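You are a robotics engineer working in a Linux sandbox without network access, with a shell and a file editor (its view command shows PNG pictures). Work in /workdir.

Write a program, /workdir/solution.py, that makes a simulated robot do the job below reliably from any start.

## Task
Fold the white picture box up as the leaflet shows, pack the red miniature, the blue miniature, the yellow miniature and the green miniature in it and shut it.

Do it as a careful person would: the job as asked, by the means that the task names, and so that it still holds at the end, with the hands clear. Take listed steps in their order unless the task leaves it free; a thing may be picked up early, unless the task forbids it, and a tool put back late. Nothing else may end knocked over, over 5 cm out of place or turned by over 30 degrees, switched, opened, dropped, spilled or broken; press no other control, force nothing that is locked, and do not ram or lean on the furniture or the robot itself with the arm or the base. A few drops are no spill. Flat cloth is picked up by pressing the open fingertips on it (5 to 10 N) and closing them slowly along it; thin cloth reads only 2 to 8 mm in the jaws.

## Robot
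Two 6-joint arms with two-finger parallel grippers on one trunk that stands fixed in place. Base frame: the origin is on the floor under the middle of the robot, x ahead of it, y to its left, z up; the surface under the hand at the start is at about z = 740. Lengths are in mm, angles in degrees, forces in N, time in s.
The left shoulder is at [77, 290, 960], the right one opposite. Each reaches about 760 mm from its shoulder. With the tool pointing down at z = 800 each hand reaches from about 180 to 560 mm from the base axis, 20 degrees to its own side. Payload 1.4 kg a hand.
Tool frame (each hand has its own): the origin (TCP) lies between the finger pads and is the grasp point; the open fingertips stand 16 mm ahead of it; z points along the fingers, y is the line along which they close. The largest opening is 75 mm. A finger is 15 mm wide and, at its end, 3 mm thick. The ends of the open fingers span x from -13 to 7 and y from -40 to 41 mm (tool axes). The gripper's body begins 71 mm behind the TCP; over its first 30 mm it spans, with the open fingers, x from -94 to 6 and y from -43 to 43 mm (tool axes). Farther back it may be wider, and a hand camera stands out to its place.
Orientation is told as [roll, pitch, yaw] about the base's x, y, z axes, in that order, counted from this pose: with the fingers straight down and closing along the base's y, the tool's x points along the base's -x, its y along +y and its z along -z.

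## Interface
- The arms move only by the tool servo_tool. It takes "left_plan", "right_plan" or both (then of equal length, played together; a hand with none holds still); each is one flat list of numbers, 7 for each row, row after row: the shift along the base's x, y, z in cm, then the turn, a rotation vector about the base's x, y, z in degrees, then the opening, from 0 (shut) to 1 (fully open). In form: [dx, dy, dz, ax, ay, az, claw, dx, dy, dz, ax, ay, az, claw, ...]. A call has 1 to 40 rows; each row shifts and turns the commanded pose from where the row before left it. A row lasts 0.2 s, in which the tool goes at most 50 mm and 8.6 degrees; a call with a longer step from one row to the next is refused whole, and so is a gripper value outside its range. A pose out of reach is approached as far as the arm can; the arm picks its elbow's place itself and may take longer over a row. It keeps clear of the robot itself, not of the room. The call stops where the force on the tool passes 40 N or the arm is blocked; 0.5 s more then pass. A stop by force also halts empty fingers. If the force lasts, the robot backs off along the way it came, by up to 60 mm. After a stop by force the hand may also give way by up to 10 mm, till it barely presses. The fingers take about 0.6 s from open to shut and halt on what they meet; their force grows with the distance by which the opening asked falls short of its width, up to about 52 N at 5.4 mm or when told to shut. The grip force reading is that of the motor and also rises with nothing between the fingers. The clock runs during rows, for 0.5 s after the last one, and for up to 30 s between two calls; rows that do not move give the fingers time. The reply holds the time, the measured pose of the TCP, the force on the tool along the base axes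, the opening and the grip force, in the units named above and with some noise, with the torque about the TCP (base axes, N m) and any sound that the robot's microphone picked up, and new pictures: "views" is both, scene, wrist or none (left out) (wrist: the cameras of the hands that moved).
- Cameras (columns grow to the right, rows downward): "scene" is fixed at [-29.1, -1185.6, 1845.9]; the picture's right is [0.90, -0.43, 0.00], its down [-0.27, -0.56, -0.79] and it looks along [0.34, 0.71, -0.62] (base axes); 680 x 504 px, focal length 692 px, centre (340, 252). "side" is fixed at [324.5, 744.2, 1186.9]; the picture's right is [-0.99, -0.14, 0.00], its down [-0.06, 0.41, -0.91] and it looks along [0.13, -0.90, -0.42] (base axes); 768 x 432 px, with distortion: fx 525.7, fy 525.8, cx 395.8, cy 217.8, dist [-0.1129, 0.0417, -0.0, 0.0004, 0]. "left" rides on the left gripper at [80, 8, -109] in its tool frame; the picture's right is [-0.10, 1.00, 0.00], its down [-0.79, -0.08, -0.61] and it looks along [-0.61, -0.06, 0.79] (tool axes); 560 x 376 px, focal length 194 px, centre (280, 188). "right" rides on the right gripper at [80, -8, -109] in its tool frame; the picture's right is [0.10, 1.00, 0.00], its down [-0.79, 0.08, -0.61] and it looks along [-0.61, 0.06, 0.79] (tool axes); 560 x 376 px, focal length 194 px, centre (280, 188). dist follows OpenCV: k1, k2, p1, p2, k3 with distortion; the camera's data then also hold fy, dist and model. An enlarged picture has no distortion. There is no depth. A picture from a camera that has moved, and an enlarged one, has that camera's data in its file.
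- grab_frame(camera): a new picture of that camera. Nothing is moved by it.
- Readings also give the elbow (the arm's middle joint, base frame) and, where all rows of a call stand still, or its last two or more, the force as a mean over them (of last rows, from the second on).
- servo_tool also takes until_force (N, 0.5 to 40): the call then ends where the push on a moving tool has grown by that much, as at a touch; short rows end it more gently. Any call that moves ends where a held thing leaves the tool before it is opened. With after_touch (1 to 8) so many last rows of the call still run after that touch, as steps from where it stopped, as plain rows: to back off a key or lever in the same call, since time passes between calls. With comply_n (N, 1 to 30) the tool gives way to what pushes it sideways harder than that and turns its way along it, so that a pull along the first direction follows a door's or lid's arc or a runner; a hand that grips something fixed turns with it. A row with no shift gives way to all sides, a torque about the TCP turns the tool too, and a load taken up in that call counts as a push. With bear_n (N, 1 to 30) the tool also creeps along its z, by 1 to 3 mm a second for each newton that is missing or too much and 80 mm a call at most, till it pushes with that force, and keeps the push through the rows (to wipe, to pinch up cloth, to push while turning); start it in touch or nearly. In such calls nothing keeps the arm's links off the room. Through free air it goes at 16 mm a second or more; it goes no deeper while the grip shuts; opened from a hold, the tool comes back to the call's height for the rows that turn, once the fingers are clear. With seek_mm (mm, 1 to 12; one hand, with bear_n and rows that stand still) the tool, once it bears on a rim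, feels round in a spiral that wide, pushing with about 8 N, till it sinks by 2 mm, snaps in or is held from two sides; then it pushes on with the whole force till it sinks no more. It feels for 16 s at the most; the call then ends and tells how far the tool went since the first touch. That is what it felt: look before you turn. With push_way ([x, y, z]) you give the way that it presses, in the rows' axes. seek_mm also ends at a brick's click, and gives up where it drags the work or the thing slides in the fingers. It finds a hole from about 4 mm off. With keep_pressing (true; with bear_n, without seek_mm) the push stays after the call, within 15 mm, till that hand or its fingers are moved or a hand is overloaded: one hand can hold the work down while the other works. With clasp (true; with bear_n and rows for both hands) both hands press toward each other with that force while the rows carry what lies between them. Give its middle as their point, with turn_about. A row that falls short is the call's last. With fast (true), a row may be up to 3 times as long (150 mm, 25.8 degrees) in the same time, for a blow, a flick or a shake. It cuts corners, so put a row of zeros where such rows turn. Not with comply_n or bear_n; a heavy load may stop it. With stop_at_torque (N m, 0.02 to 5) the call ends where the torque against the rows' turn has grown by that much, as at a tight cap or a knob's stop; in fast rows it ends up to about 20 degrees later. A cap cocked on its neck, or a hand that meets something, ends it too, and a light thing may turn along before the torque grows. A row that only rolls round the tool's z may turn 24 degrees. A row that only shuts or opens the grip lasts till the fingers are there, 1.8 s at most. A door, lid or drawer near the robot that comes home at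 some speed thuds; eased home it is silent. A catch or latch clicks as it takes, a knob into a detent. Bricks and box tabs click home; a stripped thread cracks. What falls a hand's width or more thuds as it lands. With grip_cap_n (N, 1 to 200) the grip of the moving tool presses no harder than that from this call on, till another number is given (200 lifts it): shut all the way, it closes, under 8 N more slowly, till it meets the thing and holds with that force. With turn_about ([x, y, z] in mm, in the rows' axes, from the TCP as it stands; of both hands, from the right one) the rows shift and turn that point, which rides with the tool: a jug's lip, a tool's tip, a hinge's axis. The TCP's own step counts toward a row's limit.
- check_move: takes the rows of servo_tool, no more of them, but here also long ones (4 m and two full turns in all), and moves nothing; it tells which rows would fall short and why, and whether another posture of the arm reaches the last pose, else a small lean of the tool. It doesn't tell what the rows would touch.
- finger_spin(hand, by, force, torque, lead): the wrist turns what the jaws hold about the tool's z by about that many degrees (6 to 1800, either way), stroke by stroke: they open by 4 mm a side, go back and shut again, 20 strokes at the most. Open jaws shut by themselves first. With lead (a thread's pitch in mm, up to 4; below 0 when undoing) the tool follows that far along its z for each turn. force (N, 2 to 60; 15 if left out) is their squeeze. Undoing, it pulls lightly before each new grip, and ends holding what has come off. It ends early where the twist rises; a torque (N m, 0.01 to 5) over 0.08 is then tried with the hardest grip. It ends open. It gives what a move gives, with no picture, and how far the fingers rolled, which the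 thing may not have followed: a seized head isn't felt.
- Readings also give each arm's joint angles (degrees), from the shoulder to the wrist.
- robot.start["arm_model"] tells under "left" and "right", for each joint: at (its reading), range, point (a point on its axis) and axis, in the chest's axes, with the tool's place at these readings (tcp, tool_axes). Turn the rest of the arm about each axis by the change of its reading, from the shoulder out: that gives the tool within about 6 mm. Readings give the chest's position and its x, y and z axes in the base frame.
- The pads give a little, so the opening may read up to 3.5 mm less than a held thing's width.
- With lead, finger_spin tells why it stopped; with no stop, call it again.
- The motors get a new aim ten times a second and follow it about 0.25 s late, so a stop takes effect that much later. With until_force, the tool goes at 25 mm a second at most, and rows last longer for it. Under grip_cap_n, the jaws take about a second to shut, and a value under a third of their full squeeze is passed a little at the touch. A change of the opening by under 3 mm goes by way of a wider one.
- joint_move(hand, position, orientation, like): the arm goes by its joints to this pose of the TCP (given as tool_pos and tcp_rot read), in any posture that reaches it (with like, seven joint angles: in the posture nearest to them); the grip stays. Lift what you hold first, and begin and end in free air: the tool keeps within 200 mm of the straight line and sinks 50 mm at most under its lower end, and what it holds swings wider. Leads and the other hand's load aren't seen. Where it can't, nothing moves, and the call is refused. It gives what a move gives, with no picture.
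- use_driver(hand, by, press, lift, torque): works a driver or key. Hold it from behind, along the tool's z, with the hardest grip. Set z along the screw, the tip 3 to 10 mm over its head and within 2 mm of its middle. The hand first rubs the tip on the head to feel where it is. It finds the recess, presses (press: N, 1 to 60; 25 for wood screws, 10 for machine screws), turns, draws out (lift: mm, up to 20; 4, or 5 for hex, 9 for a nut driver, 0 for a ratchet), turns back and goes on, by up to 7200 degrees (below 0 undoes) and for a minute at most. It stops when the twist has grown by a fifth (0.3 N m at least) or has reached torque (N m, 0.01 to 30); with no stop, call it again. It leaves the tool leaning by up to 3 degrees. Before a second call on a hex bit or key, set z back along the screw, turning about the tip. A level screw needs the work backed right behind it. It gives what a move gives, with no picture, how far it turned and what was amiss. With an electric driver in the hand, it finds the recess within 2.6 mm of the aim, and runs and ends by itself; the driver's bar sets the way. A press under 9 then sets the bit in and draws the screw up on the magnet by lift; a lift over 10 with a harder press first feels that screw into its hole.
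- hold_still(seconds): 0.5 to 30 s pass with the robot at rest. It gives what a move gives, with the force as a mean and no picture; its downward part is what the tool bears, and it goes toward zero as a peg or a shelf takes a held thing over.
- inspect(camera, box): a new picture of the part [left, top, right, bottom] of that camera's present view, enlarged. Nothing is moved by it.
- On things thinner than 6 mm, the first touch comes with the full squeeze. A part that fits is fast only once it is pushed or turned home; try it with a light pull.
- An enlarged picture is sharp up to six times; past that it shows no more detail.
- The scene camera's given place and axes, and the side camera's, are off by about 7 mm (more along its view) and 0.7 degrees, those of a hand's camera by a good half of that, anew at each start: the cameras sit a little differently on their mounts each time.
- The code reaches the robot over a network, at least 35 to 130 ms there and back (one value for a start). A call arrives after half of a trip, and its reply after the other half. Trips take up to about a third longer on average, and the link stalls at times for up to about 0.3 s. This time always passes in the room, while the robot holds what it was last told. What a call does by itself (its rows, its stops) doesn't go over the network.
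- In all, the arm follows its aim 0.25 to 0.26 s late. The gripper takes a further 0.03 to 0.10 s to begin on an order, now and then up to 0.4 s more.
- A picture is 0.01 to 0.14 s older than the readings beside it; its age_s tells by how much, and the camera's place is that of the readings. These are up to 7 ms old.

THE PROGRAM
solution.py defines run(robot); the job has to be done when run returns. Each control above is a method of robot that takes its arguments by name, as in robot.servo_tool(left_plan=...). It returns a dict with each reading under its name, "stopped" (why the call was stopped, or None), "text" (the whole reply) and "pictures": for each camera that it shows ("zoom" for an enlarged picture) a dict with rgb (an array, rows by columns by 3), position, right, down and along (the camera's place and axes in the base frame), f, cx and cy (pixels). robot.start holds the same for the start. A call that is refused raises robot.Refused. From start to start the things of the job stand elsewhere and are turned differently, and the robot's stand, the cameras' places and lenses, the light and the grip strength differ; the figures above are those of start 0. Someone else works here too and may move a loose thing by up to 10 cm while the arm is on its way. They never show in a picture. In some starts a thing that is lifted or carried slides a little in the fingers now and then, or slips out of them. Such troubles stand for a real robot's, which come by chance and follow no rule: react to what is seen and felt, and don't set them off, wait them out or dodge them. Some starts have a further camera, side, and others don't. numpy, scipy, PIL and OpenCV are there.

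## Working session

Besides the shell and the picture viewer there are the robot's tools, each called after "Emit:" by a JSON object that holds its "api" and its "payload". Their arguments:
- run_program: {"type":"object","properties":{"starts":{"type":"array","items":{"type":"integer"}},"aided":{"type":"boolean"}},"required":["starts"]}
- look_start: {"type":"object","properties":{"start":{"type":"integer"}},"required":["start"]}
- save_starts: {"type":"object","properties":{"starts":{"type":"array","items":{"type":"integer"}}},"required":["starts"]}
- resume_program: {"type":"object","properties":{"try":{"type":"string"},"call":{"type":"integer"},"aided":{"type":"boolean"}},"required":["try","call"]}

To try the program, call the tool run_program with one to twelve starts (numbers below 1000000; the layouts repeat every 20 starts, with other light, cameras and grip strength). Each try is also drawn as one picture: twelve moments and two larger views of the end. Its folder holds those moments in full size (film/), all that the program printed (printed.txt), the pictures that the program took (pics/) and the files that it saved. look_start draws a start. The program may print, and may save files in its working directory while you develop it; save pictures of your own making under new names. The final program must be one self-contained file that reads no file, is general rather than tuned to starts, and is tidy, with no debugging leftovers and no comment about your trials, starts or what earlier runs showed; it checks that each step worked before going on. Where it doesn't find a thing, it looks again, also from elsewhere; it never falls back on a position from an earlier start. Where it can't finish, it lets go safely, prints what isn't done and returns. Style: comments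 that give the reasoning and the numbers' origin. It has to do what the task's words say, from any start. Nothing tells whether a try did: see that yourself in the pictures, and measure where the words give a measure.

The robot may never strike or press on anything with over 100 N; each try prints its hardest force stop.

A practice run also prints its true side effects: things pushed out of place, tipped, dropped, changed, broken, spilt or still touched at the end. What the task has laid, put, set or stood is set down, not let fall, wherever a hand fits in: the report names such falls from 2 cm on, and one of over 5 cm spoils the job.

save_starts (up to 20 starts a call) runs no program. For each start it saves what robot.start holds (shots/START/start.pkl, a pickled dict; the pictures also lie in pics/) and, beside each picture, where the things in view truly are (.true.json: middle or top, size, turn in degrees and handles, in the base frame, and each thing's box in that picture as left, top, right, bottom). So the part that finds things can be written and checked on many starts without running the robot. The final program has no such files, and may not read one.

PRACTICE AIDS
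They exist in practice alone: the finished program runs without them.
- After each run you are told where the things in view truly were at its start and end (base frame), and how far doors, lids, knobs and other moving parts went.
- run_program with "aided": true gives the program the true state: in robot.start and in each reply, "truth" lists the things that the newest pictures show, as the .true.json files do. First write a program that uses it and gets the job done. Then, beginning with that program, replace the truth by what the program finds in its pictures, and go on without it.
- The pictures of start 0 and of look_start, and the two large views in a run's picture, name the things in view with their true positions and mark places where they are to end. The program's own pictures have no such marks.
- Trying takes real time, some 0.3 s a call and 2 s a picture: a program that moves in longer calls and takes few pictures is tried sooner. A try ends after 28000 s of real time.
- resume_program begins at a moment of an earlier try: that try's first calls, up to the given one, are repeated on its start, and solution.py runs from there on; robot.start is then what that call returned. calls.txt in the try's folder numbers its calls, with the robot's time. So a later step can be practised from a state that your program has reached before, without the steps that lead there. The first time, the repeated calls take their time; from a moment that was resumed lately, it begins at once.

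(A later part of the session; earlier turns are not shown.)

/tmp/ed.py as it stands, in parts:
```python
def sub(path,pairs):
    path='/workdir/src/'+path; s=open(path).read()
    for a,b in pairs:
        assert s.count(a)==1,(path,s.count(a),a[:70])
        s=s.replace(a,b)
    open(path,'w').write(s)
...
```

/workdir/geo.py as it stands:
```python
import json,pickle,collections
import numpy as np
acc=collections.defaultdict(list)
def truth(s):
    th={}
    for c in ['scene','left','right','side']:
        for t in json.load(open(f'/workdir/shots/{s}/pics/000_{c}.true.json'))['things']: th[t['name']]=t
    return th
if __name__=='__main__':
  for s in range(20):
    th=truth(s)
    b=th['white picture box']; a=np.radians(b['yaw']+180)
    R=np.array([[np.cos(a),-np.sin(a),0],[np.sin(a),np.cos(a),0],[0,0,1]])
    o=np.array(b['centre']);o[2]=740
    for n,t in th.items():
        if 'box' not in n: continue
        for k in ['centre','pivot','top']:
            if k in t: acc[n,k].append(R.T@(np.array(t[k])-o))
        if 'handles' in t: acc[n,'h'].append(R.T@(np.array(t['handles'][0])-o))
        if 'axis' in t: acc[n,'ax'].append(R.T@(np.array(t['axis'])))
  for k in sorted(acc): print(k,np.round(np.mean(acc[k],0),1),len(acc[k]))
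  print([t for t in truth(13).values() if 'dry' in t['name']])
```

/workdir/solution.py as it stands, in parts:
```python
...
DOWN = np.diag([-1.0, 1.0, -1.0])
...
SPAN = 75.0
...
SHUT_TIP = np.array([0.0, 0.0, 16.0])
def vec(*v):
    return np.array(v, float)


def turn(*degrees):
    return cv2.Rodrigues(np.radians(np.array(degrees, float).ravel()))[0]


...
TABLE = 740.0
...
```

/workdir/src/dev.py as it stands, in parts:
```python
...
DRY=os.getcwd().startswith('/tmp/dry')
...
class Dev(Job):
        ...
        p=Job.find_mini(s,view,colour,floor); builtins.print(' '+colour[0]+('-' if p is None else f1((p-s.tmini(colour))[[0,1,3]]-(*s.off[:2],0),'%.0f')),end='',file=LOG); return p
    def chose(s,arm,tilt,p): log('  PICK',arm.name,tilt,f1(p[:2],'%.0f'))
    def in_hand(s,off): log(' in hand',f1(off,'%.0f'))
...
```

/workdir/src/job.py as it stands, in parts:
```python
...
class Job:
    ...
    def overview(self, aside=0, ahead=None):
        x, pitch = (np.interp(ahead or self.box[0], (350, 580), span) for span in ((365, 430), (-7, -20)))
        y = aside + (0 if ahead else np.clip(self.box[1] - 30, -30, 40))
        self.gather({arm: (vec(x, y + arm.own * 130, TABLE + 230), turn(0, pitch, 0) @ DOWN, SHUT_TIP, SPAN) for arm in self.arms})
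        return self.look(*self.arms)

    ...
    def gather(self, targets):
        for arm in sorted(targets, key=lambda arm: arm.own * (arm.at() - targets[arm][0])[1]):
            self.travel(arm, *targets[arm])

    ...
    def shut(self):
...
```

```bash
cd /workdir && cat src/box.py src/eye.py src/find.py
```

```text
TABLE = 740.0
CARD = 2.8


def mirrored(half):
    return half + [(-x, y) for x, y in half[::-1]]


def flipped(outline, side):
    return [(side * x, y) for x, y in outline]


def blank_panels():
    panels = [('base', None, (0, 0), (0, 1), mirrored([(91.5, -96.5), (91.5, 96.5)])),
              ('front', 'base', (0, 96.5), (0, 1), mirrored([(92.5, 96.5), (92.5, 135.7)])),
              ('top', 'front', (0, 135.7), (0, 1), mirrored([(88.3, 135.7), (88.3, 142.6)])),
              ('inner', 'top', (0, 142.6), (0, 1),
               mirrored([(88.3, 142.6), (85.5, 179), (67.5, 179), (65.5, 182), (34.5, 182), (32.5, 179)])),
              ('back', 'base', (0, -96.5), (0, -1), mirrored([(91.5, -135.5), (91.5, -96.5)])),
              ('lid', 'back', (0, -135.5), (0, -1), mirrored([(87.5, -318.4), (87.5, -135.5)])),
              ('flap', 'lid', (0, -318.4), (0, -1), mirrored([(70.5, -351), (82, -318.4)]))]
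    for side, mark in ((1, '+'), (-1, '-')):
        panels += [
            ('side' + mark, 'base', (side * 91.5, 0), (side, 0),
             flipped([(91.5, -93.5), (130.5, -93.5), (130.5, 93.5), (91.5, 93.5)], side)),
            ('ear' + mark, 'side' + mark, (0, 93.5), (0, 1),
             flipped([(94.5, 93.5), (128.5, 93.5), (128.5, 123.5), (118.5, 143.5), (94.5, 143.5)], side)),
            ('heel' + mark, 'side' + mark, (0, -93.5), (0, -1),
             flipped([(94.5, -93.5), (128.5, -93.5), (128.5, -120), (118.5, -140), (94.5, -140)], side)),
            ('wing' + mark, 'lid', (side * 87.5, 0), (side, 0),
             flipped([(87.5, -142), (95, -144.2), (103, -150.8), (111, -161.5), (118, -176), (118, -302),
                      (87.5, -313)], side))]
    return panels


class Blank:
    def __init__(self):
        panels = blank_panels()
        self.names = [p[0] for p in panels]
        self.parent = [self.names.index(p[1]) if p[1] else -1 for p in panels]
        self.pivot = np.array([[*p[2], CARD / 2] for p in panels])
        self.axis = np.array([[p[3][1], -p[3][0], 0] for p in panels], float)
        self.outline = []
        for p in panels:
            o = np.array(p[4], float)
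            self.outline.append(o if cv2.contourArea(o.astype(np.float32), True) > 0 else o[::-1])
        self.moves = np.eye(len(panels), dtype=bool)
        for i, parent in enumerate(self.parent):
            if parent >= 0:
                self.moves[i] |= self.moves[parent]
        self.moves[:, 0] = False
        rims = [(i, o) for i, o in enumerate(self.outline)]
        rims += [(0, vec((x - 18, 87.7), (x - 18, 92.3), (x + 18, 92.3), (x + 18, 87.7))) for x in (-50, 50)]
        owner, spot, along = [], [], []
        for i, o in rims:
            for a, b in zip(o, np.roll(o, -1, 0)):
                n = max(1, round(np.linalg.norm(b - a) / 4))
                way = (b - a) / np.linalg.norm(b - a)
                for s in (np.arange(n) + 0.5) / n:
                    beyond = a + (b - a) * s + vec(way[1], -way[0]) * 1.2
                    if not any(self.covers(k, beyond[None])[0] for k in range(len(panels)) if k != i):
                        owner.append(i), spot.append(a + (b - a) * s), along.append([*way, 0])
        self.cut = len(owner)
        self.hinge = []
        for i, o in list(enumerate(self.outline))[1:]:
            axis = self.axis[i, :2]
            run = o @ axis
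            root = run[np.argsort((o - self.pivot[i, :2]) @ (-axis[1], axis[0]))[:2]]
            for s in np.arange(root.min() + 3, root.max(), 6):
                owner.append(self.parent[i]), spot.append(self.pivot[i, :2] + axis * s), along.append([*axis, 0])
                self.hinge.append(i)
        self.owner, self.spot, self.along = np.array(owner), np.array(spot), np.array(along)
        self.dots = []
        for i, o in enumerate(self.outline):
            low, high = o.min(0) + 0.1, o.max(0) - 0.1
            x, y = np.meshgrid(*[np.linspace(a, b, int((b - a) / 18) + 2) for a, b in zip(low, high)])
            dots = np.c_[x.ravel(), y.ravel(), np.full(x.size, CARD / 2)]
            self.dots.append(dots[self.covers(i, dots[:, :2])])

    def covers(self, i, xy):
        a = self.outline[i]
        b = np.roll(a, -1, 0)
        x, y = xy[:, :1], xy[:, 1:2]
        crosses = (a[:, 1] > y) != (b[:, 1] > y)
        at = a[:, 0] + (y - a[:, 1]) * (b[:, 0] - a[:, 0]) / (b[:, 1] - a[:, 1] + 1e-9)
        return (crosses & (x < at)).sum(1) % 2 == 1

    def frames(self, pose, angles):
        R, t = np.empty((len(self.names), 3, 3)), np.empty((len(self.names), 3))
        R[0], t[0] = turn(0, 0, pose[3]), pose[:3]
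        for i in range(1, len(self.names)):
            k = self.parent[i]
            R[i] = R[k] @ turn(self.axis[i] * angles[i])
            t[i] = t[k] + (R[k] - R[i]) @ self.pivot[i]
        return R, t

    def corners(self, R, t):
        return [np.c_[o, np.full(len(o), CARD / 2)] @ R[i].T + t[i] for i, o in enumerate(self.outline)]

    def rim(self, R, t, eye):
        inside = np.einsum('kji,kj->ki', R, eye - t)[:, 2] > CARD / 2
        o, cut = self.owner, np.arange(len(self.owner)) < self.cut
        points = np.einsum('nij,nj->ni', R[o], np.c_[self.spot, np.full(len(o), CARD / 2)]) + t[o]
        along = np.einsum('nij,nj->ni', R[o], self.along)
        band = np.where(cut, (np.cross(along, R[o, :, 2]) * (eye - points)).sum(1), 0)
        face = np.where(inside[o], 1, -1)[:, None]
        points[cut] += (R[o, :, 2] * face)[cut] * CARD / 2
        a, b = R[o[~cut], :, 2], R[self.hinge, :, 2]
        bend = (a * b).sum(1)
        valley = inside[o[~cut]] & inside[self.hinge]
        points[~cut] += (a + b) * np.where(valley, 1 / np.maximum(1 + bend, 0.5), -0.8)[:, None] * CARD / 2
        return points, along * face, band, np.r_[cut[cut], bend < 0.85]

    def hidden(self, R, t, eye, points, owner):
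        out = np.zeros(len(points), bool)
        for i in range(len(self.names)):
            a, b = R[i].T @ (eye - t[i]), (points - t[i]) @ R[i]
            s = (CARD / 2 - a[2]) / (b[:, 2] - a[2] + 1e-9)
            some = (s > 0) & (s < 1) & (owner != i) & ~out
            out[some] = self.covers(i, a[:2] + (b[some, :2] - a[:2]) * s[some, None])
        return out


BLANK = Blank()


class View:
    def __init__(self, picture, tint=(0, 0)):
        self.rgb, self.tint = picture['rgb'], tint
        self.eye = np.array(picture['position'], float)
        self.R = Rotation.from_matrix(np.c_[picture['right'], picture['down'], picture['along']]).as_matrix()
        self.f, self.centre = picture['f'], vec(picture['cx'] - 0.5, picture['cy'] - 0.5)
        self.smooth = cv2.GaussianBlur(self.rgb.astype(np.float32), (0, 0), 0.7)
        self.free = np.ones(self.rgb.shape[:2], np.uint8)

    def project(self, points):
        c = (np.asarray(points) - self.eye) @ self.R
        return c[..., :2] / np.maximum(c[..., 2:], 1e-3) * self.f + self.centre

    def chroma(self):
        level = np.log(self.smooth + 8)
        return level[..., ::2] - level[..., 1:2] - self.tint

    def sample(self, image, uv):
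        uv = np.clip(uv, -10, 10000).astype(np.float32)
        return cv2.remap(image, uv[..., 0], uv[..., 1], cv2.INTER_LINEAR, borderMode=cv2.BORDER_REPLICATE)

    def shows(self, uv):
        h, w = self.free.shape
        ok = (uv > 2).all(1) & (uv[:, 0] < w - 3) & (uv[:, 1] < h - 3)
        ok[ok] = self.free[uv[ok, 1].astype(int), uv[ok, 0].astype(int)] > 0
        return ok

    def edges(self, R, t, sigma, panels=None):
        points, along, band, sharp = BLANK.rim(R, t, self.eye)
        uv = self.project(points)
        cut = np.arange(len(uv)) < BLANK.cut
        keep = np.flatnonzero(self.shows(uv) & sharp & (True if panels is None else panels[BLANK.owner]))
        keep = keep[~BLANK.hidden(R, t, self.eye, points[keep], np.where(cut, BLANK.owner, -1)[keep])]
        if not len(keep):
            return keep, np.zeros((0, 3)), np.zeros((0, 3)), np.zeros(0), np.zeros(0), np.zeros(0)
        points, uv = points[keep], uv[keep]
        run = self.project(points + along[keep]) - uv
        length = np.linalg.norm(run, axis=1)
        out = np.c_[-run[:, 1], run[:, 0]] / length[:, None]
        reach = int(2.5 * sigma + 3) * 2
        steps = np.arange(-reach - 4, reach + 5) / 2
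        line = self.sample(self.smooth, uv[:, None] + out[:, None] * steps[:, None])
        fall = line[:, 2:-6] - line[:, 6:-2]
        level = np.maximum(line[:, :-8], line[:, 8:]).mean(2) + 15
        wide = band[keep] * CARD * self.f / ((points - self.eye) ** 2).sum(1) > 0.8
        drop = np.sqrt((fall ** 2).mean(2))
        flat = cut[keep] & (points[:, 2] < TABLE + 9)
        drop[flat] = fall[flat, :, 0]
        drop[wide] = fall[wide, :, 2]
        peak = (drop >= np.roll(drop, 1, 1)) & (drop > np.roll(drop, -1, 1))
        peak[:, [0, -1]] = False
        bend = np.minimum(np.roll(drop, 1, 1) + np.roll(drop, -1, 1) - 2 * drop, -1e-3)
        place = steps[4:-4] - np.clip((np.roll(drop, -1, 1) - np.roll(drop, 1, 1)) / (2 * bend), -.5, .5) / 2
        strength = np.clip((drop / level - 0.05) / 0.12, 0, 1) * peak
        weight = strength * np.exp(-0.5 * (place / sigma) ** 2)
        total = weight.sum(1)
        miss = (weight * place).sum(1) / (total + 1e-9)
        c = (points - self.eye) @ self.R
        slope = np.c_[out, -(out * c[:, :2]).sum(1) / c[:, 2]] * (self.f / c[:, 2:]) @ self.R.T
        return keep, points, slope, miss, total / (total + 0.3), np.minimum(1, length * 2)


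FINGER_APEX = vec(6.0, 39.0, 13.5)
GOOD, POOR = 0.72, 0.5
LOCAL = vec(0.12, 0.2, 0.25, 0.25, 0.25, 0.2)


def hand_parts(opening):
    parts = []
    for side in (1, -1):
        y = opening / 2
        parts.append(vec((6, y, 16), (-6, y, 16), (6, y + 3, 16), (-6, y + 3, 16), (6, y + 9, -15), (-30, y + 9, -15),
                         (6, y, -15), (-30, y, -15)) * vec(1, side, 1))
        parts.append(vec((6, y + 9, -15), (-30, y + 9, -15), (6, y, -15), (-30, y, -15), (6, y + 30, -60),
                         (-95, y + 30, -62), (6, y, -62), (-95, y, -62)) * vec(1, side, 1))
    wide = max(45, opening / 2 + 32)
    parts.append(np.array([(x, y, z) for x in (8, -95) for y in (wide, -wide) for z in (-58, -100)], float))
    return parts


def tube(a, b, radius):
    return np.array([end + radius * d for end in (a, b) for d in np.vstack([np.eye(3), -np.eye(3)]) * 1.3])


class Tracker:
    def __init__(self, rig):
        self.rig = rig
        hand = [1.2, 1.2, 1.2, 2.5, 2.5, 2.5] + [0.3] * 12 + [*LOCAL] + [4.0] * 3 + [0.4] * 3
        self.P = np.diag(vec(18, 18, 3, 7, *[0.2] * 15, *hand, *hand) ** 2)
        self.x = np.zeros(len(self.P))
        self.box, self.angles = self.x[:4], self.x[4:19]
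        self.first, self.seen_at, self.mount = {}, {}, {}
        for k, arm in enumerate((rig.left, rig.right)):
            self.first[arm] = 19 + 30 * k
            self.seen_at[arm] = arm.q
            p, R = arm.reading()
            view = View(rig.reply['pictures'][arm.name])
            self.mount[arm] = R.T @ (view.eye - p), R.T @ view.R
            arm.error = lambda q, arm=arm: self.basis(arm, q) @ self.x[self.first[arm]:self.first[arm] + 24]

    def kinship(self, arm, q):
        return np.exp(-np.linalg.norm(q - self.seen_at[arm]) / 40)

    def basis(self, arm, q):
        a = np.radians(2 * q)
        return np.hstack([np.eye(6), np.diag(np.sin(a)), np.diag(np.cos(a)), np.eye(6) * self.kinship(arm, q)])

    def camera_in_tool(self, arm):
        off = self.x[self.first[arm] + 24:self.first[arm] + 30]
        return self.mount[arm][0] + off[:3], turn(off[3:]) @ self.mount[arm][1]

    def aim(self, view, arm, q):
        p, R, axes, points = arm.chain.frames(arm.true(q))
        eye, Rc = self.camera_in_tool(arm)
        view.eye, view.R = p + R @ eye, R @ Rc
        moves = np.zeros((6, len(self.x)))
        k = self.first[arm]
        moves[:, k:k + 24] = np.vstack([np.radians(np.cross(axes, view.eye - points).T), axes.T]) @ self.basis(arm, q)
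        moves[:3, k + 24:k + 27] = moves[3:, k + 27:k + 30] = R
        return moves

    def cover(self, view, arm):
        for other in self.first:
            p, R, _, joints = other.chain.frames(other.true(other.joints()))
            parts = [part @ R.T + p for part in hand_parts(other.opening())]
            if other is not arm:
                parts += [tube(p + R @ vec(-45, 0, -100), joints[4], 35), tube(joints[4], joints[3], 35),
                          tube(joints[3], joints[2], 35), tube(p + R @ vec(0, 0, -120), p + R @ vec(90, 0, -115), 20)]
            for part in parts:
                part = part[(part - view.eye) @ view.R[:, 2] > 5]
                if len(part) > 2:
                    uv = np.clip(view.project(part), -5000, 5000).astype(np.int32)
                    cv2.fillConvexPoly(view.free, cv2.convexHull(uv), 0)
        view.free = cv2.erode(view.free, np.ones((9, 9), np.uint8))

    def forget(self, index, sd, value=None):
        self.P[index, :] = self.P[:, index] = 0
        self.P[index, index] = sd ** 2
        if value is not None:
            self.x[index] = value

    def expect(self, sd, **angles):
        for name, value in angles.items():
            self.forget(4 + BLANK.names.index(name), sd, value)

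    def relocate(self, x, y, yaw):
        for index, sd, value in ((0, 18, x), (1, 18, y), (3, 7, yaw)):
            self.forget(index, sd, value)

    def loosen(self, mm, degrees):
        self.P[[0, 1, 3], [0, 1, 3]] += vec(mm, mm, degrees) ** 2
        hinges = 4 + np.flatnonzero(self.doubts() < 2)
        self.P[hinges, hinges] += 0.7 ** 2

    def frames(self):
        return BLANK.frames(self.box, self.angles)

    def take(self, arm, view):
        q = arm.joints()
        local = np.arange(18, 24) + self.first[arm]
        keep = 0.9 * self.kinship(arm, q)
        self.x[local] *= keep
        self.P[local, :] *= keep
        self.P[:, local] *= keep
        self.P[local, local] += (1 - keep ** 2) * LOCAL ** 2
        self.seen_at[arm] = q
        self.aim(view, arm, q)
        self.cover(view, arm)
        return view, arm, q

    def doubts(self):
        return np.sqrt(np.diag(self.P)[4:19])

    def equations(self, shot, R, t, sigma, panels):
        view = shot[0]
        camera = self.aim(*shot)
        keep, points, slope, miss, trust, size = view.edges(R, t, sigma, panels)
        J = -np.c_[slope, np.radians(np.cross(points - view.eye, slope))] @ camera
        J[:, :3] = slope
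        J[:, 3] = np.radians(np.cross(points - t[0], slope)[:, 2])
        axes, pivots = np.einsum('kij,kj->ki', R, BLANK.axis), np.einsum('kij,kj->ki', R, BLANK.pivot) + t
        lever = np.cross(points[:, None] - pivots, slope[:, None])
        J[:, 4:19] = np.radians((lever * axes).sum(2)) * BLANK.moves[BLANK.owner[keep]]
        return J, miss, trust * size

    def anneal(self, shots, before, prior, widest, panels=None):
        for sigma in [s for s in (14, 10, 7, 5, 3.5, 2.5, 1.7, 1.2, 0.8) if s <= widest for _ in range(2)]:
            R, t = self.frames()
            J, miss, trust = (np.concatenate(v) for v in zip(*[self.equations(s, R, t, sigma, panels) for s in shots]))
            weighted = J.T * trust / (1.5 * sigma) ** 2
            H = weighted @ J + prior
            self.x += np.linalg.solve(H, weighted @ miss - prior @ (self.x - before))
        for shot in shots:
            self.aim(*shot)
        return np.linalg.inv(H)

    def support(self, shots, angles, panels=None):
        R, t = BLANK.frames(self.box, angles)
        trust, size = np.hstack([view.edges(R, t, 1.7, panels)[4:] for view, _, _ in shots])
        return ((trust - 0.35) * size).sum(), ((trust > 0.4).sum() + 10) / (len(trust) + 18)

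    def scan(self, shots, unsure, widely):
        beam = [(0.0, self.angles.copy())]
        for i, doubt in zip(np.flatnonzero(unsure), self.doubts()[unsure]):
            later = unsure & BLANK.moves[:, i] & (np.arange(len(unsure)) > i)
            panels = BLANK.moves[:, i] & ~BLANK.moves[:, later].any(1)
            out = np.cross(UP, BLANK.axis[i])[:2]
            reach = np.abs((BLANK.spot[panels[BLANK.owner]] - BLANK.pivot[i, :2]) @ out).max()
            span = 120 if widely and doubt > 9 else 3 * doubt
            offs = np.arange(-span, span, np.degrees(2.5 / max(reach, 20)))
            tries = []
            for score, angles in beam:
                for off in offs[np.abs(angles[i] + offs - 45) < 80]:
                    bent = angles.copy()
                    bent[i] += off
                    support = self.support(shots, bent, panels)[0]
                    if abs(off) <= 3 * doubt or support > 10:
                        tries.append((score + support - min((off / doubt) ** 2, 6), bent))
            beam = sorted(tries, key=lambda entry: -entry[0])[:8 if later.any() else 1]
        self.angles[:] = beam[0][1]

    def fit(self, shots):
        before, prior = self.x.copy(), np.linalg.inv(self.P)
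        unsure = self.doubts() > 4
        loose = BLANK.moves[:, unsure].any(1)
        strays = before + np.random.default_rng(0).normal(size=(6, len(before))) @ np.linalg.cholesky(self.P).T
        fits = []
        for self.x[:], widest in [(before, 7), (before, 14), *((x, 7) for x in strays)]:
            P = self.anneal(shots, before, prior, widest, ~loose)
            score, share = self.support(shots, self.angles, ~loose)
            fits.append((score - (self.x - before) @ prior @ (self.x - before) / 2, share, self.x.copy(), P))
            _, share, x, P = max(fits, key=lambda fit: fit[0])
            if len(fits) > 1 and share > GOOD:
                break
        self.x[:] = x
        for widely in (False, True)[:int(unsure.any()) + int(self.doubts().max() > 9)]:
            self.x[:] = x
            self.scan(shots, unsure, widely)
            centre = np.where(np.isin(np.arange(len(x)), 4 + np.flatnonzero(unsure)), self.x, before)
            P = self.anneal(shots, centre, prior, 2.5)
            if min(self.support(shots, self.angles, BLANK.moves[:, i])[1] for i in np.flatnonzero(unsure)) > POOR + 0.1:
                break
        return *self.support(shots, self.angles), self.x.copy(), P

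    def see_fingers(self, arm, views):
        view = copy.copy(views[0])
        bright = np.max([v.rgb[..., 1] for v in views], 0).astype(np.float32)
        k = self.first[arm] + 24
        for side in (1, -1):
            apex = FINGER_APEX * vec(1, side, 1)
            view.eye, view.R = self.camera_in_tool(arm)
            guess = view.project(apex)
            left, top = guess.astype(int) - 22
            patch = cv2.resize(bright[top:top + 50, left:left + 45], None, fx=4, fy=4, interpolation=cv2.INTER_CUBIC)
            dark = patch < np.percentile(patch, (3, 60)).mean()
            _, labels, stats, _ = cv2.connectedComponentsWithStats(dark.astype(np.uint8))
            rows, columns = np.nonzero(labels == 1 + np.argmax(stats[1:, cv2.CC_STAT_AREA]))
            found = vec(columns[rows < rows.min() + 12].mean(), rows.min()) / 4 - 0.375 + (left, top)
            slope = np.array([view.project(apex + d) - guess for d in np.eye(3)]).T
            J = np.zeros((2, len(self.x)))
            J[:, k:k + 6] = -np.c_[slope, np.radians(np.cross(apex - view.eye, slope))]
            gain = self.P @ J.T @ np.linalg.inv(J @ self.P @ J.T + 0.3 ** 2 * np.eye(2))
            self.x += gain @ (found - guess)
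            self.P -= gain @ J @ self.P


CHROMA = {'red': vec(0.96, 0.01), 'blue': vec(-0.19, 0.6), 'yellow': vec(0.22, -0.72), 'green': vec(-0.43, -0.27)}
MINI = vec(70, 50, 16)
BOARD_TOP = TABLE + 6


def table_tint(view):
    uv = view.project(np.array([(x, y, TABLE) for x in range(240, 680, 12) for y in range(-450, 500, 12)]))
    columns, rows = uv[view.shows(uv)].astype(int).T
    chroma = view.chroma()[rows, columns][view.smooth[rows, columns, 1] > 50]
    return np.median(chroma[chroma[:, 0] < np.percentile(chroma[:, 0], 45)], 0)


def card_votes(view):
    return np.where(view.smooth[..., 1] < 70, -0.2, np.where(view.chroma() @ (0.9, 0.45) > 0.085, 1, -1)) * view.free


def colour_votes(view, colour):
    own = CHROMA[colour] / (CHROMA[colour] @ CHROMA[colour])
    along, across = view.chroma() @ own, view.chroma() @ (-own[1], own[0])
    match = (along > 0.5) & (np.abs(across) < 0.45 * along)
    return (cv2.morphologyEx(match.astype(np.uint8), cv2.MORPH_CLOSE, np.ones((5, 5), np.uint8)) * 2.0 - 1) * view.free


def silhouette(view, solids, shrink=1):
    inside = np.zeros(view.free[::shrink, ::shrink].shape, np.uint8)
    for corners in solids:
        if ((corners - view.eye) @ view.R[:, 2]).min() > 10:
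            cv2.fillConvexPoly(inside, cv2.convexHull((view.project(corners) * 16 / shrink).astype(np.int32)), 1, shift=4)
    return inside > 0


def climb(score, pose, step):
    best = score(pose)
    for _ in range(4):
        moves = [way * sign for way in np.diag(step) for sign in (1, -1)]
        while True:
            value, k = max((score(pose + move), k) for k, move in enumerate(moves))
            if value <= best:
                break
            best, pose = value, pose + moves[k]
        step = step / 2
    return best, pose


def find_box(views, angles, around, spread):
    panels = [p for p in BLANK.corners(*BLANK.frames(vec(0, 0, 0, 0), angles)) if np.ptp(p, axis=0).max() > 100]
    cards = [card_votes(view)[::3, ::3] * (np.linalg.norm(view.eye - (*around[:2], TABLE)) / view.f) ** 2 for view in views]

    def score(pose):
        heading = turn(0, 0, pose[2])
        solids = [p @ heading.T + (*pose[:2], TABLE) for p in panels]
        return sum(card[silhouette(view, solids, 3)].sum() for view, card in zip(views, cards))
    step = vec(30, 30, 12)
    grid = np.stack(np.meshgrid(*[np.arange(-(s // d), s // d + 1) * d for s, d in zip(spread, step)]), -1)
    likely = sorted(grid.reshape(-1, 3) + around, key=score)[-4:]
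    return max((climb(score, pose, step / 2) for pose in likely), key=lambda found: found[0])[1]


def mini_corners(pose):
    corners = np.array([(x, y, z) for x in (-.5, .5) for y in (-.5, .5) for z in (0, 1)]) * MINI
    return corners @ turn(0, 0, pose[3]).T + pose[:3]


def find_mini(view, colour, frames, floor=BOARD_TOP):
    votes = colour_votes(view, colour)
    _, _, stats, middles = cv2.connectedComponentsWithStats((votes > 0).astype(np.uint8))

    def outline(pose):
        return silhouette(view, [mini_corners(vec(*pose[:2], floor, pose[2]))])
    for k in 1 + np.argsort(-stats[1:, cv2.CC_STAT_AREA])[:6]:
        ray = view.R @ vec(*(middles[k] - view.centre) / view.f, 1)
        middle = view.eye + ray * (floor + 12 - view.eye[2]) / min(ray[2], -0.01)
        if not (200 < middle[0] < 780 and abs(middle[1]) < 550):
            continue
        screens = [corners for corners, R in zip(BLANK.corners(*frames), frames[0])
                   if ((view.eye - corners[0]) @ R[:, 2]) * ((middle - corners[0]) @ R[:, 2]) < 0]
        clear = ~silhouette(view, screens) & (view.free > 0)
        vote = np.where(clear, votes, np.maximum(votes, 0))
        size = outline((*middle[:2], 0))
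        if not 0.25 * size.sum() < stats[k, cv2.CC_STAT_AREA] < 1.7 * size.sum():
            continue
        best, pose = max((climb(lambda pose: vote[outline(pose)].sum(), vec(*middle[:2], yaw), vec(4, 4, 8))
                          for yaw in (0, -45, 45, 90)), key=lambda found: found[0])
        if best > 0.4 * max((outline(pose) & clear).sum(), 0.65 * size.sum()):
            return vec(*pose[:2], floor, (pose[2] + 90) % 180 - 90)
    return None
```

```bash
cd /workdir && cat /tmp/ed.py && python3 - <<'E'
exec(open('/tmp/ed.py').read())
sub('job.py',[("""        self.gather({arm: (vec(x, y + arm.own * 130, TABLE + 230), turn(0, pitch, 0) @ DOWN, SHUT_TIP, SPAN) for arm in self.arms})
""","""        self.gather({arm: (vec(x, arm.own * max(70, arm.own * y + 130), TABLE + 230), turn(0, pitch, 0) @ DOWN, SHUT_TIP, SPAN)
                     for arm in self.arms})
""")])
E
./mk 4 >/dev/null; sed -i "s/^RESUME=.*/RESUME=None; TODO=['locate','tour']/" solution.py; python3 dry.py 4; grep TROUBLE /tmp/dry/log.txt | head -20; grep -E "ROUTE|WARN" /tmp/dry/log.txt | head
```

```text
def sub(path,pairs):
    path='/workdir/src/'+path; s=open(path).read()
    for a,b in pairs:
        assert s.count(a)==1,(path,s.count(a),a[:70])
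        s=s.replace(a,b)
    open(path,'w').write(s)
def between(path,a,b,new):
    path='/workdir/src/'+path; s=open(path).read(); i=s.index(a); k=s.index(b,i) if b else len(s)
    open(path,'w').write(s[:i]+new+s[k:])
dry ok
```

```bash
cd /workdir && cat dry.py
```

```text
"""offline reach check: python3 dry.py START  (a robot that just follows its rows)"""
import pickle,sys,runpy,os,io,contextlib,numpy as np
from scipy.spatial.transform import Rotation as Rot
st=pickle.load(open(f'/workdir/shots/{sys.argv[1]}/start.pkl','rb'))
import geo; st["truth"]=list(geo.truth(int(sys.argv[1])).values())
os.makedirs('/tmp/dry',exist_ok=True); os.chdir('/tmp/dry')
m=runpy.run_path('/workdir/solution.py')
D=np.diag([-1.,1,-1])
class Fake:
    class Refused(Exception): pass
    def __init__(s):
        s.start=st; s.r=dict(st); s.r['pictures']=dict(st['pictures'],zoom=st['pictures']['scene']); s.r['text']='click'
        s.ch={h:m['Chain'](st['arm_model'][h],np.array([0,0,960.])) for h in('left','right')}
    def servo_tool(s,**k):
        r=dict(s.r)
        for h in('left','right'):
            if h+'_plan' not in k: continue
            p=np.array(r[h+'_tool_pos']);R=Rot.from_euler('xyz',r[h+'_tcp_rot'],degrees=True).as_matrix()@D
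            q=np.array(r[h+'_joint angles'])[[0,1,3,4,5,6]]
            for row in np.reshape(k[h+'_plan'],(-1,7)):
                p=p+row[:3]*10; R=m['turn'](row[3:6])@R; q=s.ch[h].solve(p,R,q)
            r[h+'_tool_pos']=p.tolist(); r[h+'_tcp_rot']=Rot.from_matrix(R@D).as_euler('xyz',degrees=True).tolist(); r[h+'_joint angles']=np.insert(q,2,0).tolist(); r[h+'_opening']=row[6]*75+3*(row[6]<.6); r[h+'_grasp_force']=15*(row[6]<.55)
        s.r=r; return r
    def __getattr__(s,n): return lambda **k:s.r
with contextlib.redirect_stdout(io.StringIO()): m['run'](Fake())
print('dry ok')
```

```bash
cd /workdir && ./mk 4 >/dev/null; grep -E "TROUBLE|CRASH|WARN|==" /tmp/dry/log.txt | cut -c1-170 | tail -24
```

```text
== fold_near_wing #212 09:22:12 t=0
== fold_far_wing #220 09:22:12 t=0
== fold_flap #227 09:22:13 t=0
== pack #235 09:22:13 t=0
== shut #277 09:22:15 t=0
TROUBLE #296 Trouble('the lid does not stay shut') ['shut']
TROUBLE #312 Trouble('the lid does not stay shut') ['shut']
TROUBLE #328 Trouble('the lid does not stay shut') ['shut']
TROUBLE #344 Trouble('the lid does not stay shut') ['shut']
TROUBLE #360 Trouble('the lid does not stay shut') ['shut']
TROUBLE #376 Trouble('the lid does not stay shut') ['shut']
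CRASH RuntimeError('enough')
WARN ('gap', 'right', ('fold_far_side', 'crease', 'lever')) 20
WARN ('gap', 'left', ('fold_far_side', 'crease', 'lever', 'land')) 20
WARN ('gap', 'right', ('fold_far_side', 'crease', 'lever', 'land')) 20
WARN ('gap', 'right', ('fold_far_side', 'crease', 'lever', 'tilt')) 20
WARN ('gap', 'left', ('fold_far_side', 'crease', 'lever', 'twist')) 18
WARN ('gap', 'right', ('fold_far_side', 'crease', 'lever', 'twist')) 18
WARN ('gap', 'left', ('fold_far_side', 'crease', 'lever', 'leave')) 19
WARN ('gap', 'right', ('fold_far_side', 'crease', 'lever', 'leave')) 22
WARN ('armcard', 'right', ('fold_flap',)) -22
WARN ('armcard', 'right', ('shut',)) -27
WARN ('armcard', 'right', ('shut', 'press')) -24
== end #376 09:22:18
```

```bash
cd /workdir && for s in 42 47 48 50 44; do W=150 ./lg $s '== shut' | grep -E "back=" | tail -3 | head -2; done; python3 - <<'E'
exec(open('/tmp/ed.py').read())
sub('dev.py',[("""    def chose(s,arm,tilt,p)""","""    def shut(s):
        try: Job.shut(s)
        except Trouble:
            if not DRY: raise
    def chose(s,arm,tilt,p)""")])
E
./mk 4 >/dev/null; ./dryall
```

```text
 back=86 lid=91 flap=97 o0.0 g35 e (-3 -8 -9) F (3 -1 10)
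 back=87 lid=95 flap=85 wing+=87 wing-=87 o0.0 g36 e (-4 -10 -8) F (-2 -1 16)
 back=86 lid=91 flap=96 o0.0 g42 e (-1 -6 -8) F (2 -1 11)
 back=87 lid=95 flap=96? wing+=88 wing-=87 o0.0 g42 e (-1 -9 -6) F (2 -0 16)
 back=86 lid=92 flap=96 o0.0 g42 e (2 -7 -10) F (2 -1 9)
 back=87 lid=95 flap=84 wing+=87 wing-=88 o0.0 g41 e (-1 -8 -7) F (0 -0 16)
 back=86 lid=92 flap=96 o0.0 g41 e (1 -7 -9) F (2 -0 10)
 back=87 lid=95 flap=84 wing+=88 wing-=87 o0.0 g41 e (-2 -7 -7) F (1 -1 17)
 back=10? lid=77 flap=66 o33.5 g0 e (4 9 5) F (-4 1 1)
 back=10? lid=76 flap=66 o0.0 g0 e (-0 0 0) F (1 -1 4)
0: r 30 (628 -98) r 39 (626 -16) l 33 (624 66) l 24 (622 148)  | 1: l 6 (534 132) l 15 (535 50) r 18 (537 -32) r 9 (538 -114)  | 2: l 12 (573 170) l 9 (567 252) l 6 (561 334) l 9 (555 415)  | 3: r 18 (576 -104) r 27 (574 -22) l 21 (572 60) l 12 (570 142)  | 4: r 15 (573 -113) r 30 (585 -31) l 27 (596 50) l 21 (607 131)  | 5: WARN ('stand', 'left', ('fold_ears', 'tuck', 'sweep')) 157
5: WARN ('stand', 'right', ('fold_ears', 'tuck', 'sweep')) 157
5: l 18 (540 29) r 15 (533 -53) r 6 (526 -135) r 6 (519 -216)  | 6: l 12 (576 225) l 15 (575 143) l 21 (573 61) r 27 (572 -21)  | 7: r 15 (535 -43) l 18 (546 39) l 12 (557 120) l 9 (568 201)  | 8: l 6 (538 143) l 15 (538 61) r 18 (538 -21) r 9 (538 -103)  | 9: l 6 (537 141) l 12 (532 59) r 15 (526 -22) r 6 (521 -104)  | 10: r 9 (558 -174) r 12 (546 -93) r 18 (534 -12) l 9 (522 69)  | 11: l 15 (579 160) l 21 (576 78) r 30 (574 -4) r 18 (571 -86)  | 12: l 21 (590 104) l 27 (582 22) r 21 (574 -59) r 12 (566 -141)  | 13: l 15 (543 68) r 21 (538 -14) r 9 (534 -96) r 6 (529 -177)  | 14: WARN ('stand', 'left', ('fold_ears', 'tuck', 'sweep')) 150
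14: WARN ('stand', 'right', ('fold_ears', 'tuck', 'sweep')) 150
14: l 15 (560 106) l 18 (545 25) r 12 (531 -56) r 6 (516 -136)  | 15: WARN ('gap', 'left', ('fold_far_side', 'crease', 'slide', 'drag')) 34
15: WARN ('gap', 'right', ('fold_far_side', 'crease', 'slide', 'drag')) 44
15: l 9 (568 206) l 15 (575 124) l 27 (582 42) r 27 (589 -39)  | 16: WARN ('armcard', 'right', ('pack', 'stow', 'pick')) -2
16: l 36 (635 53) r 39 (627 -29) r 27 (620 -110) r 21 (613 -192)  | 17: l 21 (594 114) l 27 (586 32) r 24 (578 -49) r 15 (570 -131)  | 18: WARN ('armcard', 'right', ('pack', 'stow', 'pick')) -2
18: r 6 (553 -229) r 9 (548 -147) r 15 (543 -65) l 18 (538 17)  | 19: l 9 (558 151) l 15 (549 69) r 21 (541 -12) r 9 (532 -94)  | 
```

```bash
cd /workdir && ./mk 4 >/dev/null; tail -1 solution.py; rm -rf src_076; cp -r src src_076
```

```text
RESUME=None; TODO=[]
```

Emit:
{"api": "run_program", "payload": {"starts": [52,53,54,55,56,57,58,59,60,61,62,63], "aided": true}}

```text
start 52: the program ran to its end; ended at 1941 s after 1272 calls; force stops 0; side effects: flat box is still touched; picture: runs/076_start52/film.png
truly, at the start (base frame, mm): white picture box middle [334.0, 0.0, 741.0], turned 168.0 degrees; red miniature middle [590.0, 104.0, 754.0], turned -93.0 degrees; white picture box inside top [334.0, -1.0, 743.0], turned 168.0 degrees; blue miniature middle [582.0, 22.0, 754.0], turned -98.0 degrees; yellow miniature middle [574.0, -59.0, 754.0], turned -95.0 degrees; green miniature middle [566.0, -141.0, 754.0], turned -99.0 degrees; white picture box inner wall middle [366.0, 159.0, 741.0], turned to 0.0 degrees (shut 90.0, open 0.0); white picture box back wall middle [311.0, -114.0, 741.0], turned to -0.0 degrees (shut 90.0, open 0.0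); white picture box wall top middle [362.0, 137.0, 741.0], turned to 0.0 degrees (shut 90.0, open 0.0); white picture box front wall middle [357.0, 114.0, 741.0], turned to -0.0 degrees (shut 90.0, open 0.0); white picture box lid middle [289.0, -222.0, 741.0], turned to 0.0 degrees (shut 90.0, open 0.0); white picture box left back ear middle [420.0, -135.0, 741.0], turned to 0.0 degrees (shut 90.0, open 0.0); white picture box right front ear middle [249.0, 137.0, 741.0], turned to 0.0 degrees (shut 90.0, open 0.0); white picture box right back ear middle [202.0, -91.0, 741.0], turned to 0.0 degrees (shut 90.0, open 0.0); white picture box left lid wing middle [388.0, -245.0, 741.0], turned to 0.0 degrees (shut 90.0, open 0.0); white picture box right lid wing middle [188.0, -205.0, 741.0], turned to 0.0 degrees (shut 90.0, open 0.0)
truly, at the end (base frame, mm): white picture box middle [382.0, 2.0, 742.0], turned -174.0 degrees; red miniature middle [591.0, 104.0, 754.0], turned -92.0 degrees; white picture box inside top [383.0, 0.0, 743.0], turned -174.0 degrees; blue miniature middle [584.0, 23.0, 754.0], turned -97.0 degrees; yellow miniature middle [577.0, -59.0, 754.0], turned -94.0 degrees; green miniature middle [571.0, -141.0, 754.0], turned -98.0 degrees; white picture box front wall middle [370.0, 117.0, 747.0], turned to 16.2 degrees (shut 90.0, open 0.0); white picture box wall top middle [368.0, 137.0, 756.0], turned to 47.3 degrees (shut 90.0, open 0.0); white picture box inner wall middle [367.0, 146.0, 776.0], turned to 0.7 degrees (shut 90.0, open 0.0); white picture box right front ear middle [302.0, 87.0, 765.0], turned to 88.8 degrees (shut 90.0, open 0.0); white picture box left front ear middle [445.0, 97.0, 765.0], turned to 103.3 degrees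 (shut 90.0, open 0.0); white picture box right back ear middle [301.0, -123.0, 761.0], turned to 0.9 degrees (shut 90.0, open 0.0); white picture box right side middle [288.0, -9.0, 761.0], turned to 79.8 degrees (shut 90.0, open 0.0); white picture box left side middle [477.0, 12.0, 761.0], turned to 78.4 degrees (shut 90.0, open 0.0); white picture box right lid wing middle [306.0, -238.0, 742.0], turned to 0.9 degrees (shut 90.0, open 0.0); white picture box back wall middle [395.0, -114.0, 742.0], turned to -0.1 degrees (shut 90.0, open 0.0)
truly, parts that move: white picture box inner wall turns from 90 (shut) to 0 (open) degrees: 0 at the start, 0 to 12.2 on the way, 0.7 at the end; white picture box back wall turns from 90 (shut) to 0 (open) degrees: -0 at the start, -1.2 to 3.5 on the way, -0.1 at the end; white picture box wall top turns from 90 (shut) to 0 (open) degrees: 0 at the start, -0.4 to 92.4 on the way, 47.3 at the end; white picture box front wall turns from 90 (shut) to 0 (open) degrees: -0 at the start, -0.1 to 91.7 on the way, 16.2 at the end; white picture box lid turns from 90 (shut) to 0 (open) degrees: 0 at the start, -0.5 to 8.1 on the way, -0.2 at the end; white picture box left back ear turns from 90 (shut) to 0 (open) degrees: 0 at the start, -5.5 to 14.6 on the way, 1.1 at the end; white picture box right front ear turns from 90 (shut) to 0 (open) degrees: 0 at the start, -0.3 to 149.6 on the way, 88.8 at the end; white picture box right back ear turns from 90 (shut) to 0 (open) degrees: 0 at the start, -1.1 to 1.3 on the way, 0.9 at the end

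start 53: the program ran to its end; ended at 1065 s after 585 calls; force stops 1, the hardest at 40 N; side effects: none; picture: runs/076_start53/film.png
truly, at the start (base frame, mm): white picture box middle [309.0, 164.0, 741.0], turned 158.0 degrees; red miniature middle [543.0, 68.0, 754.0], turned -90.0 degrees; white picture box inside top [308.0, 163.0, 743.0], turned 158.0 degrees; blue miniature middle [538.0, -14.0, 754.0], turned -95.0 degrees; yellow miniature middle [534.0, -96.0, 754.0], turned -92.0 degrees; green miniature middle [529.0, -177.0, 754.0], turned -96.0 degrees; white picture box back wall middle [266.0, 56.0, 741.0], turned to -0.0 degrees (shut 90.0, open 0.0); white picture box left side middle [412.0, 123.0, 741.0], turned to 0.0 degrees (shut 90.0, open 0.0); white picture box left back ear middle [369.0, 16.0, 741.0], turned to 0.0 degrees (shut 90.0, open 0.0); white picture box right side middle [205.0, 205.0, 741.0], turned to 0.0 degrees (shut 90.0, open 0.0); white picture box right back ear middle [163.0, 98.0, 741.0], turned to 0.0 degrees (shut 90.0, open 0.0); white picture box front wall middle [351.0, 272.0, 741.0], turned to -0.0 degrees (shut 90.0, open 0.0); white picture box lid middle [225.0, -47.0, 741.0], turned to 0.0 degrees (shut 90.0, open 0.0); white picture box wall top middle [360.0, 294.0, 741.0], turned to 0.0 degrees (shut 90.0, open 0.0); white picture box left front ear middle [455.0, 233.0, 741.0], turned to 0.0 degrees (shut 90.0, open 0.0); white picture box left lid wing middle [319.0, -87.0, 741.0], turned to 0.0 degrees (shut 90.0, open 0.0)
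truly, at the end (base frame, mm): white picture box middle [365.0, 2.0, 741.0], turned -180.0 degrees; red miniature middle [399.0, -30.0, 751.0], turned -90.0 degrees; white picture box inside top [365.0, 0.0, 743.0], turned -180.0 degrees; blue miniature middle [321.0, -32.0, 751.0], turned -89.0 degrees; yellow miniature middle [401.0, 33.0, 751.0], turned -87.0 degrees; green miniature middle [324.0, 31.0, 751.0], turned -87.0 degrees; white picture box wall top middle [364.0, 96.0, 781.0], turned to 88.1 degrees (shut 90.0, open 0.0); white picture box inner wall middle [364.0, 92.0, 762.0], turned to 90.9 degrees (shut 90.0, open 0.0); white picture box front wall middle [364.0, 99.0, 761.0], turned to 89.2 degrees (shut 90.0, open 0.0); white picture box lid flap middle [364.0, 87.0, 759.0], turned to 84.4 degrees (shut 90.0, open 0.0); white picture box back wall middle [366.0, -95.0, 761.0], turned to 87.0 degrees (shut 90.0, open 0.0); white picture box right front ear middle [297.0, 95.0, 761.0], turned to 89.5 degrees (shut 90.0, open 0.0); white picture box lid middle [365.0, -5.0, 777.0], turned to 95.1 degrees (shut 90.0, open 0.0); white picture box left front ear middle [432.0, 96.0, 761.0], turned to 89.5 degrees (shut 90.0, open 0.0); white picture box left back ear middle [435.0, -91.0, 761.0], turned to 89.4 degrees (shut 90.0, open 0.0); white picture box right lid wing middle [277.0, -3.0, 762.0], turned to 87.5 degrees (shut 90.0, open 0.0)
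truly, parts that move: white picture box back wall turns from 90 (shut) to 0 (open) degrees: -0 at the start, -1.8 to 90.6 on the way, 87 at the end; white picture box left side turns from 90 (shut) to 0 (open) degrees: 0 at the start, 0 to 141.9 on the way, 89.5 at the end; white picture box left back ear turns from 90 (shut) to 0 (open) degrees: 0 at the start, -13 to 148.8 on the way, 89.4 at the end; white picture box right side turns from 90 (shut) to 0 (open) degrees: 0 at the start, 0 to 134.9 on the way, 89.5 at the end; white picture box right back ear turns from 90 (shut) to 0 (open) degrees: 0 at the start, -1.3 to 150.7 on the way, 89.5 at the end; white picture box front wall turns from 90 (shut) to 0 (open) degrees: -0 at the start, -0.1 to 90.8 on the way, 89.2 at the end; white picture box lid turns from 90 (shut) to 0 (open) degrees: 0 at the start, -0.6 to 95.2 on the way, 95.1 at the end; white picture box wall top turns from 90 (shut) to 0 (open) degrees: 0 at the start, -0.5 to 98 on the way, 88.1 at the end

start 54: the program ran to its end; ended at 876 s after 433 calls; force stops 1, the hardest at 40 N; side effects: none; picture: runs/076_start54/film.png
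truly, at the start (base frame, mm): white picture box middle [307.0, -116.0, 741.0], turned -166.0 degrees; red miniature middle [560.0, 106.0, 754.0], turned -98.0 degrees; white picture box inside top [307.0, -117.0, 743.0], turned -166.0 degrees; blue miniature middle [545.0, 25.0, 754.0], turned -103.0 degrees; yellow miniature middle [531.0, -56.0, 754.0], turned -100.0 degrees; green miniature middle [516.0, -136.0, 754.0], turned -104.0 degrees; white picture box inner wall middle [267.0, 41.0, 741.0], turned to 0.0 degrees (shut 90.0, open 0.0); white picture box wall top middle [272.0, 19.0, 741.0], turned to 0.0 degrees (shut 90.0, open 0.0); white picture box back wall middle [336.0, -228.0, 741.0], turned to -0.0 degrees (shut 90.0, open 0.0); white picture box front wall middle [278.0, -3.0, 741.0], turned to -0.0 degrees (shut 90.0, open 0.0); white picture box right back ear middle [228.0, -255.0, 741.0], turned to 0.0 degrees (shut 90.0, open 0.0); white picture box lid middle [363.0, -336.0, 741.0], turned to 0.0 degrees (shut 90.0, open 0.0); white picture box left front ear middle [385.0, 26.0, 741.0], turned to 0.0 degrees (shut 90.0, open 0.0); white picture box left back ear middle [443.0, -200.0, 741.0], turned to 0.0 degrees (shut 90.0, open 0.0); white picture box right front ear middle [170.0, -29.0, 741.0], turned to 0.0 degrees (shut 90.0, open 0.0); white picture box right lid wing middle [265.0, -364.0, 741.0], turned to 0.0 degrees (shut 90.0, open 0.0)
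truly, at the end (base frame, mm): white picture box middle [365.0, -9.0, 741.0], turned 178.0 degrees; red miniature middle [404.0, -45.0, 751.0], turned -90.0 degrees; white picture box inside top [365.0, -10.0, 743.0], turned 178.0 degrees; blue miniature middle [329.0, -40.0, 751.0], turned -90.0 degrees; yellow miniature middle [404.0, 20.0, 751.0], turned -90.0 degrees; green miniature middle [325.0, 22.0, 751.0], turned -91.0 degrees; white picture box wall top middle [368.0, 85.0, 781.0], turned to 87.5 degrees (shut 90.0, open 0.0); white picture box inner wall middle [368.0, 81.0, 762.0], turned to 91.5 degrees (shut 90.0, open 0.0); white picture box front wall middle [368.0, 88.0, 761.0], turned to 89.2 degrees (shut 90.0, open 0.0); white picture box lid flap middle [367.0, 76.0, 759.0], turned to 84.5 degrees (shut 90.0, open 0.0); white picture box back wall middle [362.0, -106.0, 761.0], turned to 87.0 degrees (shut 90.0, open 0.0); white picture box lid middle [365.0, -16.0, 777.0], turned to 95.0 degrees (shut 90.0, open 0.0); white picture box right front ear middle [300.0, 87.0, 761.0], turned to 89.5 degrees (shut 90.0, open 0.0); white picture box left front ear middle [435.0, 83.0, 761.0], turned to 89.5 degrees (shut 90.0, open 0.0); white picture box left back ear middle [431.0, -104.0, 761.0], turned to 89.6 degrees (shut 90.0, open 0.0); white picture box right lid wing middle [277.0, -11.0, 762.0], turned to 87.2 degrees (shut 90.0, open 0.0)
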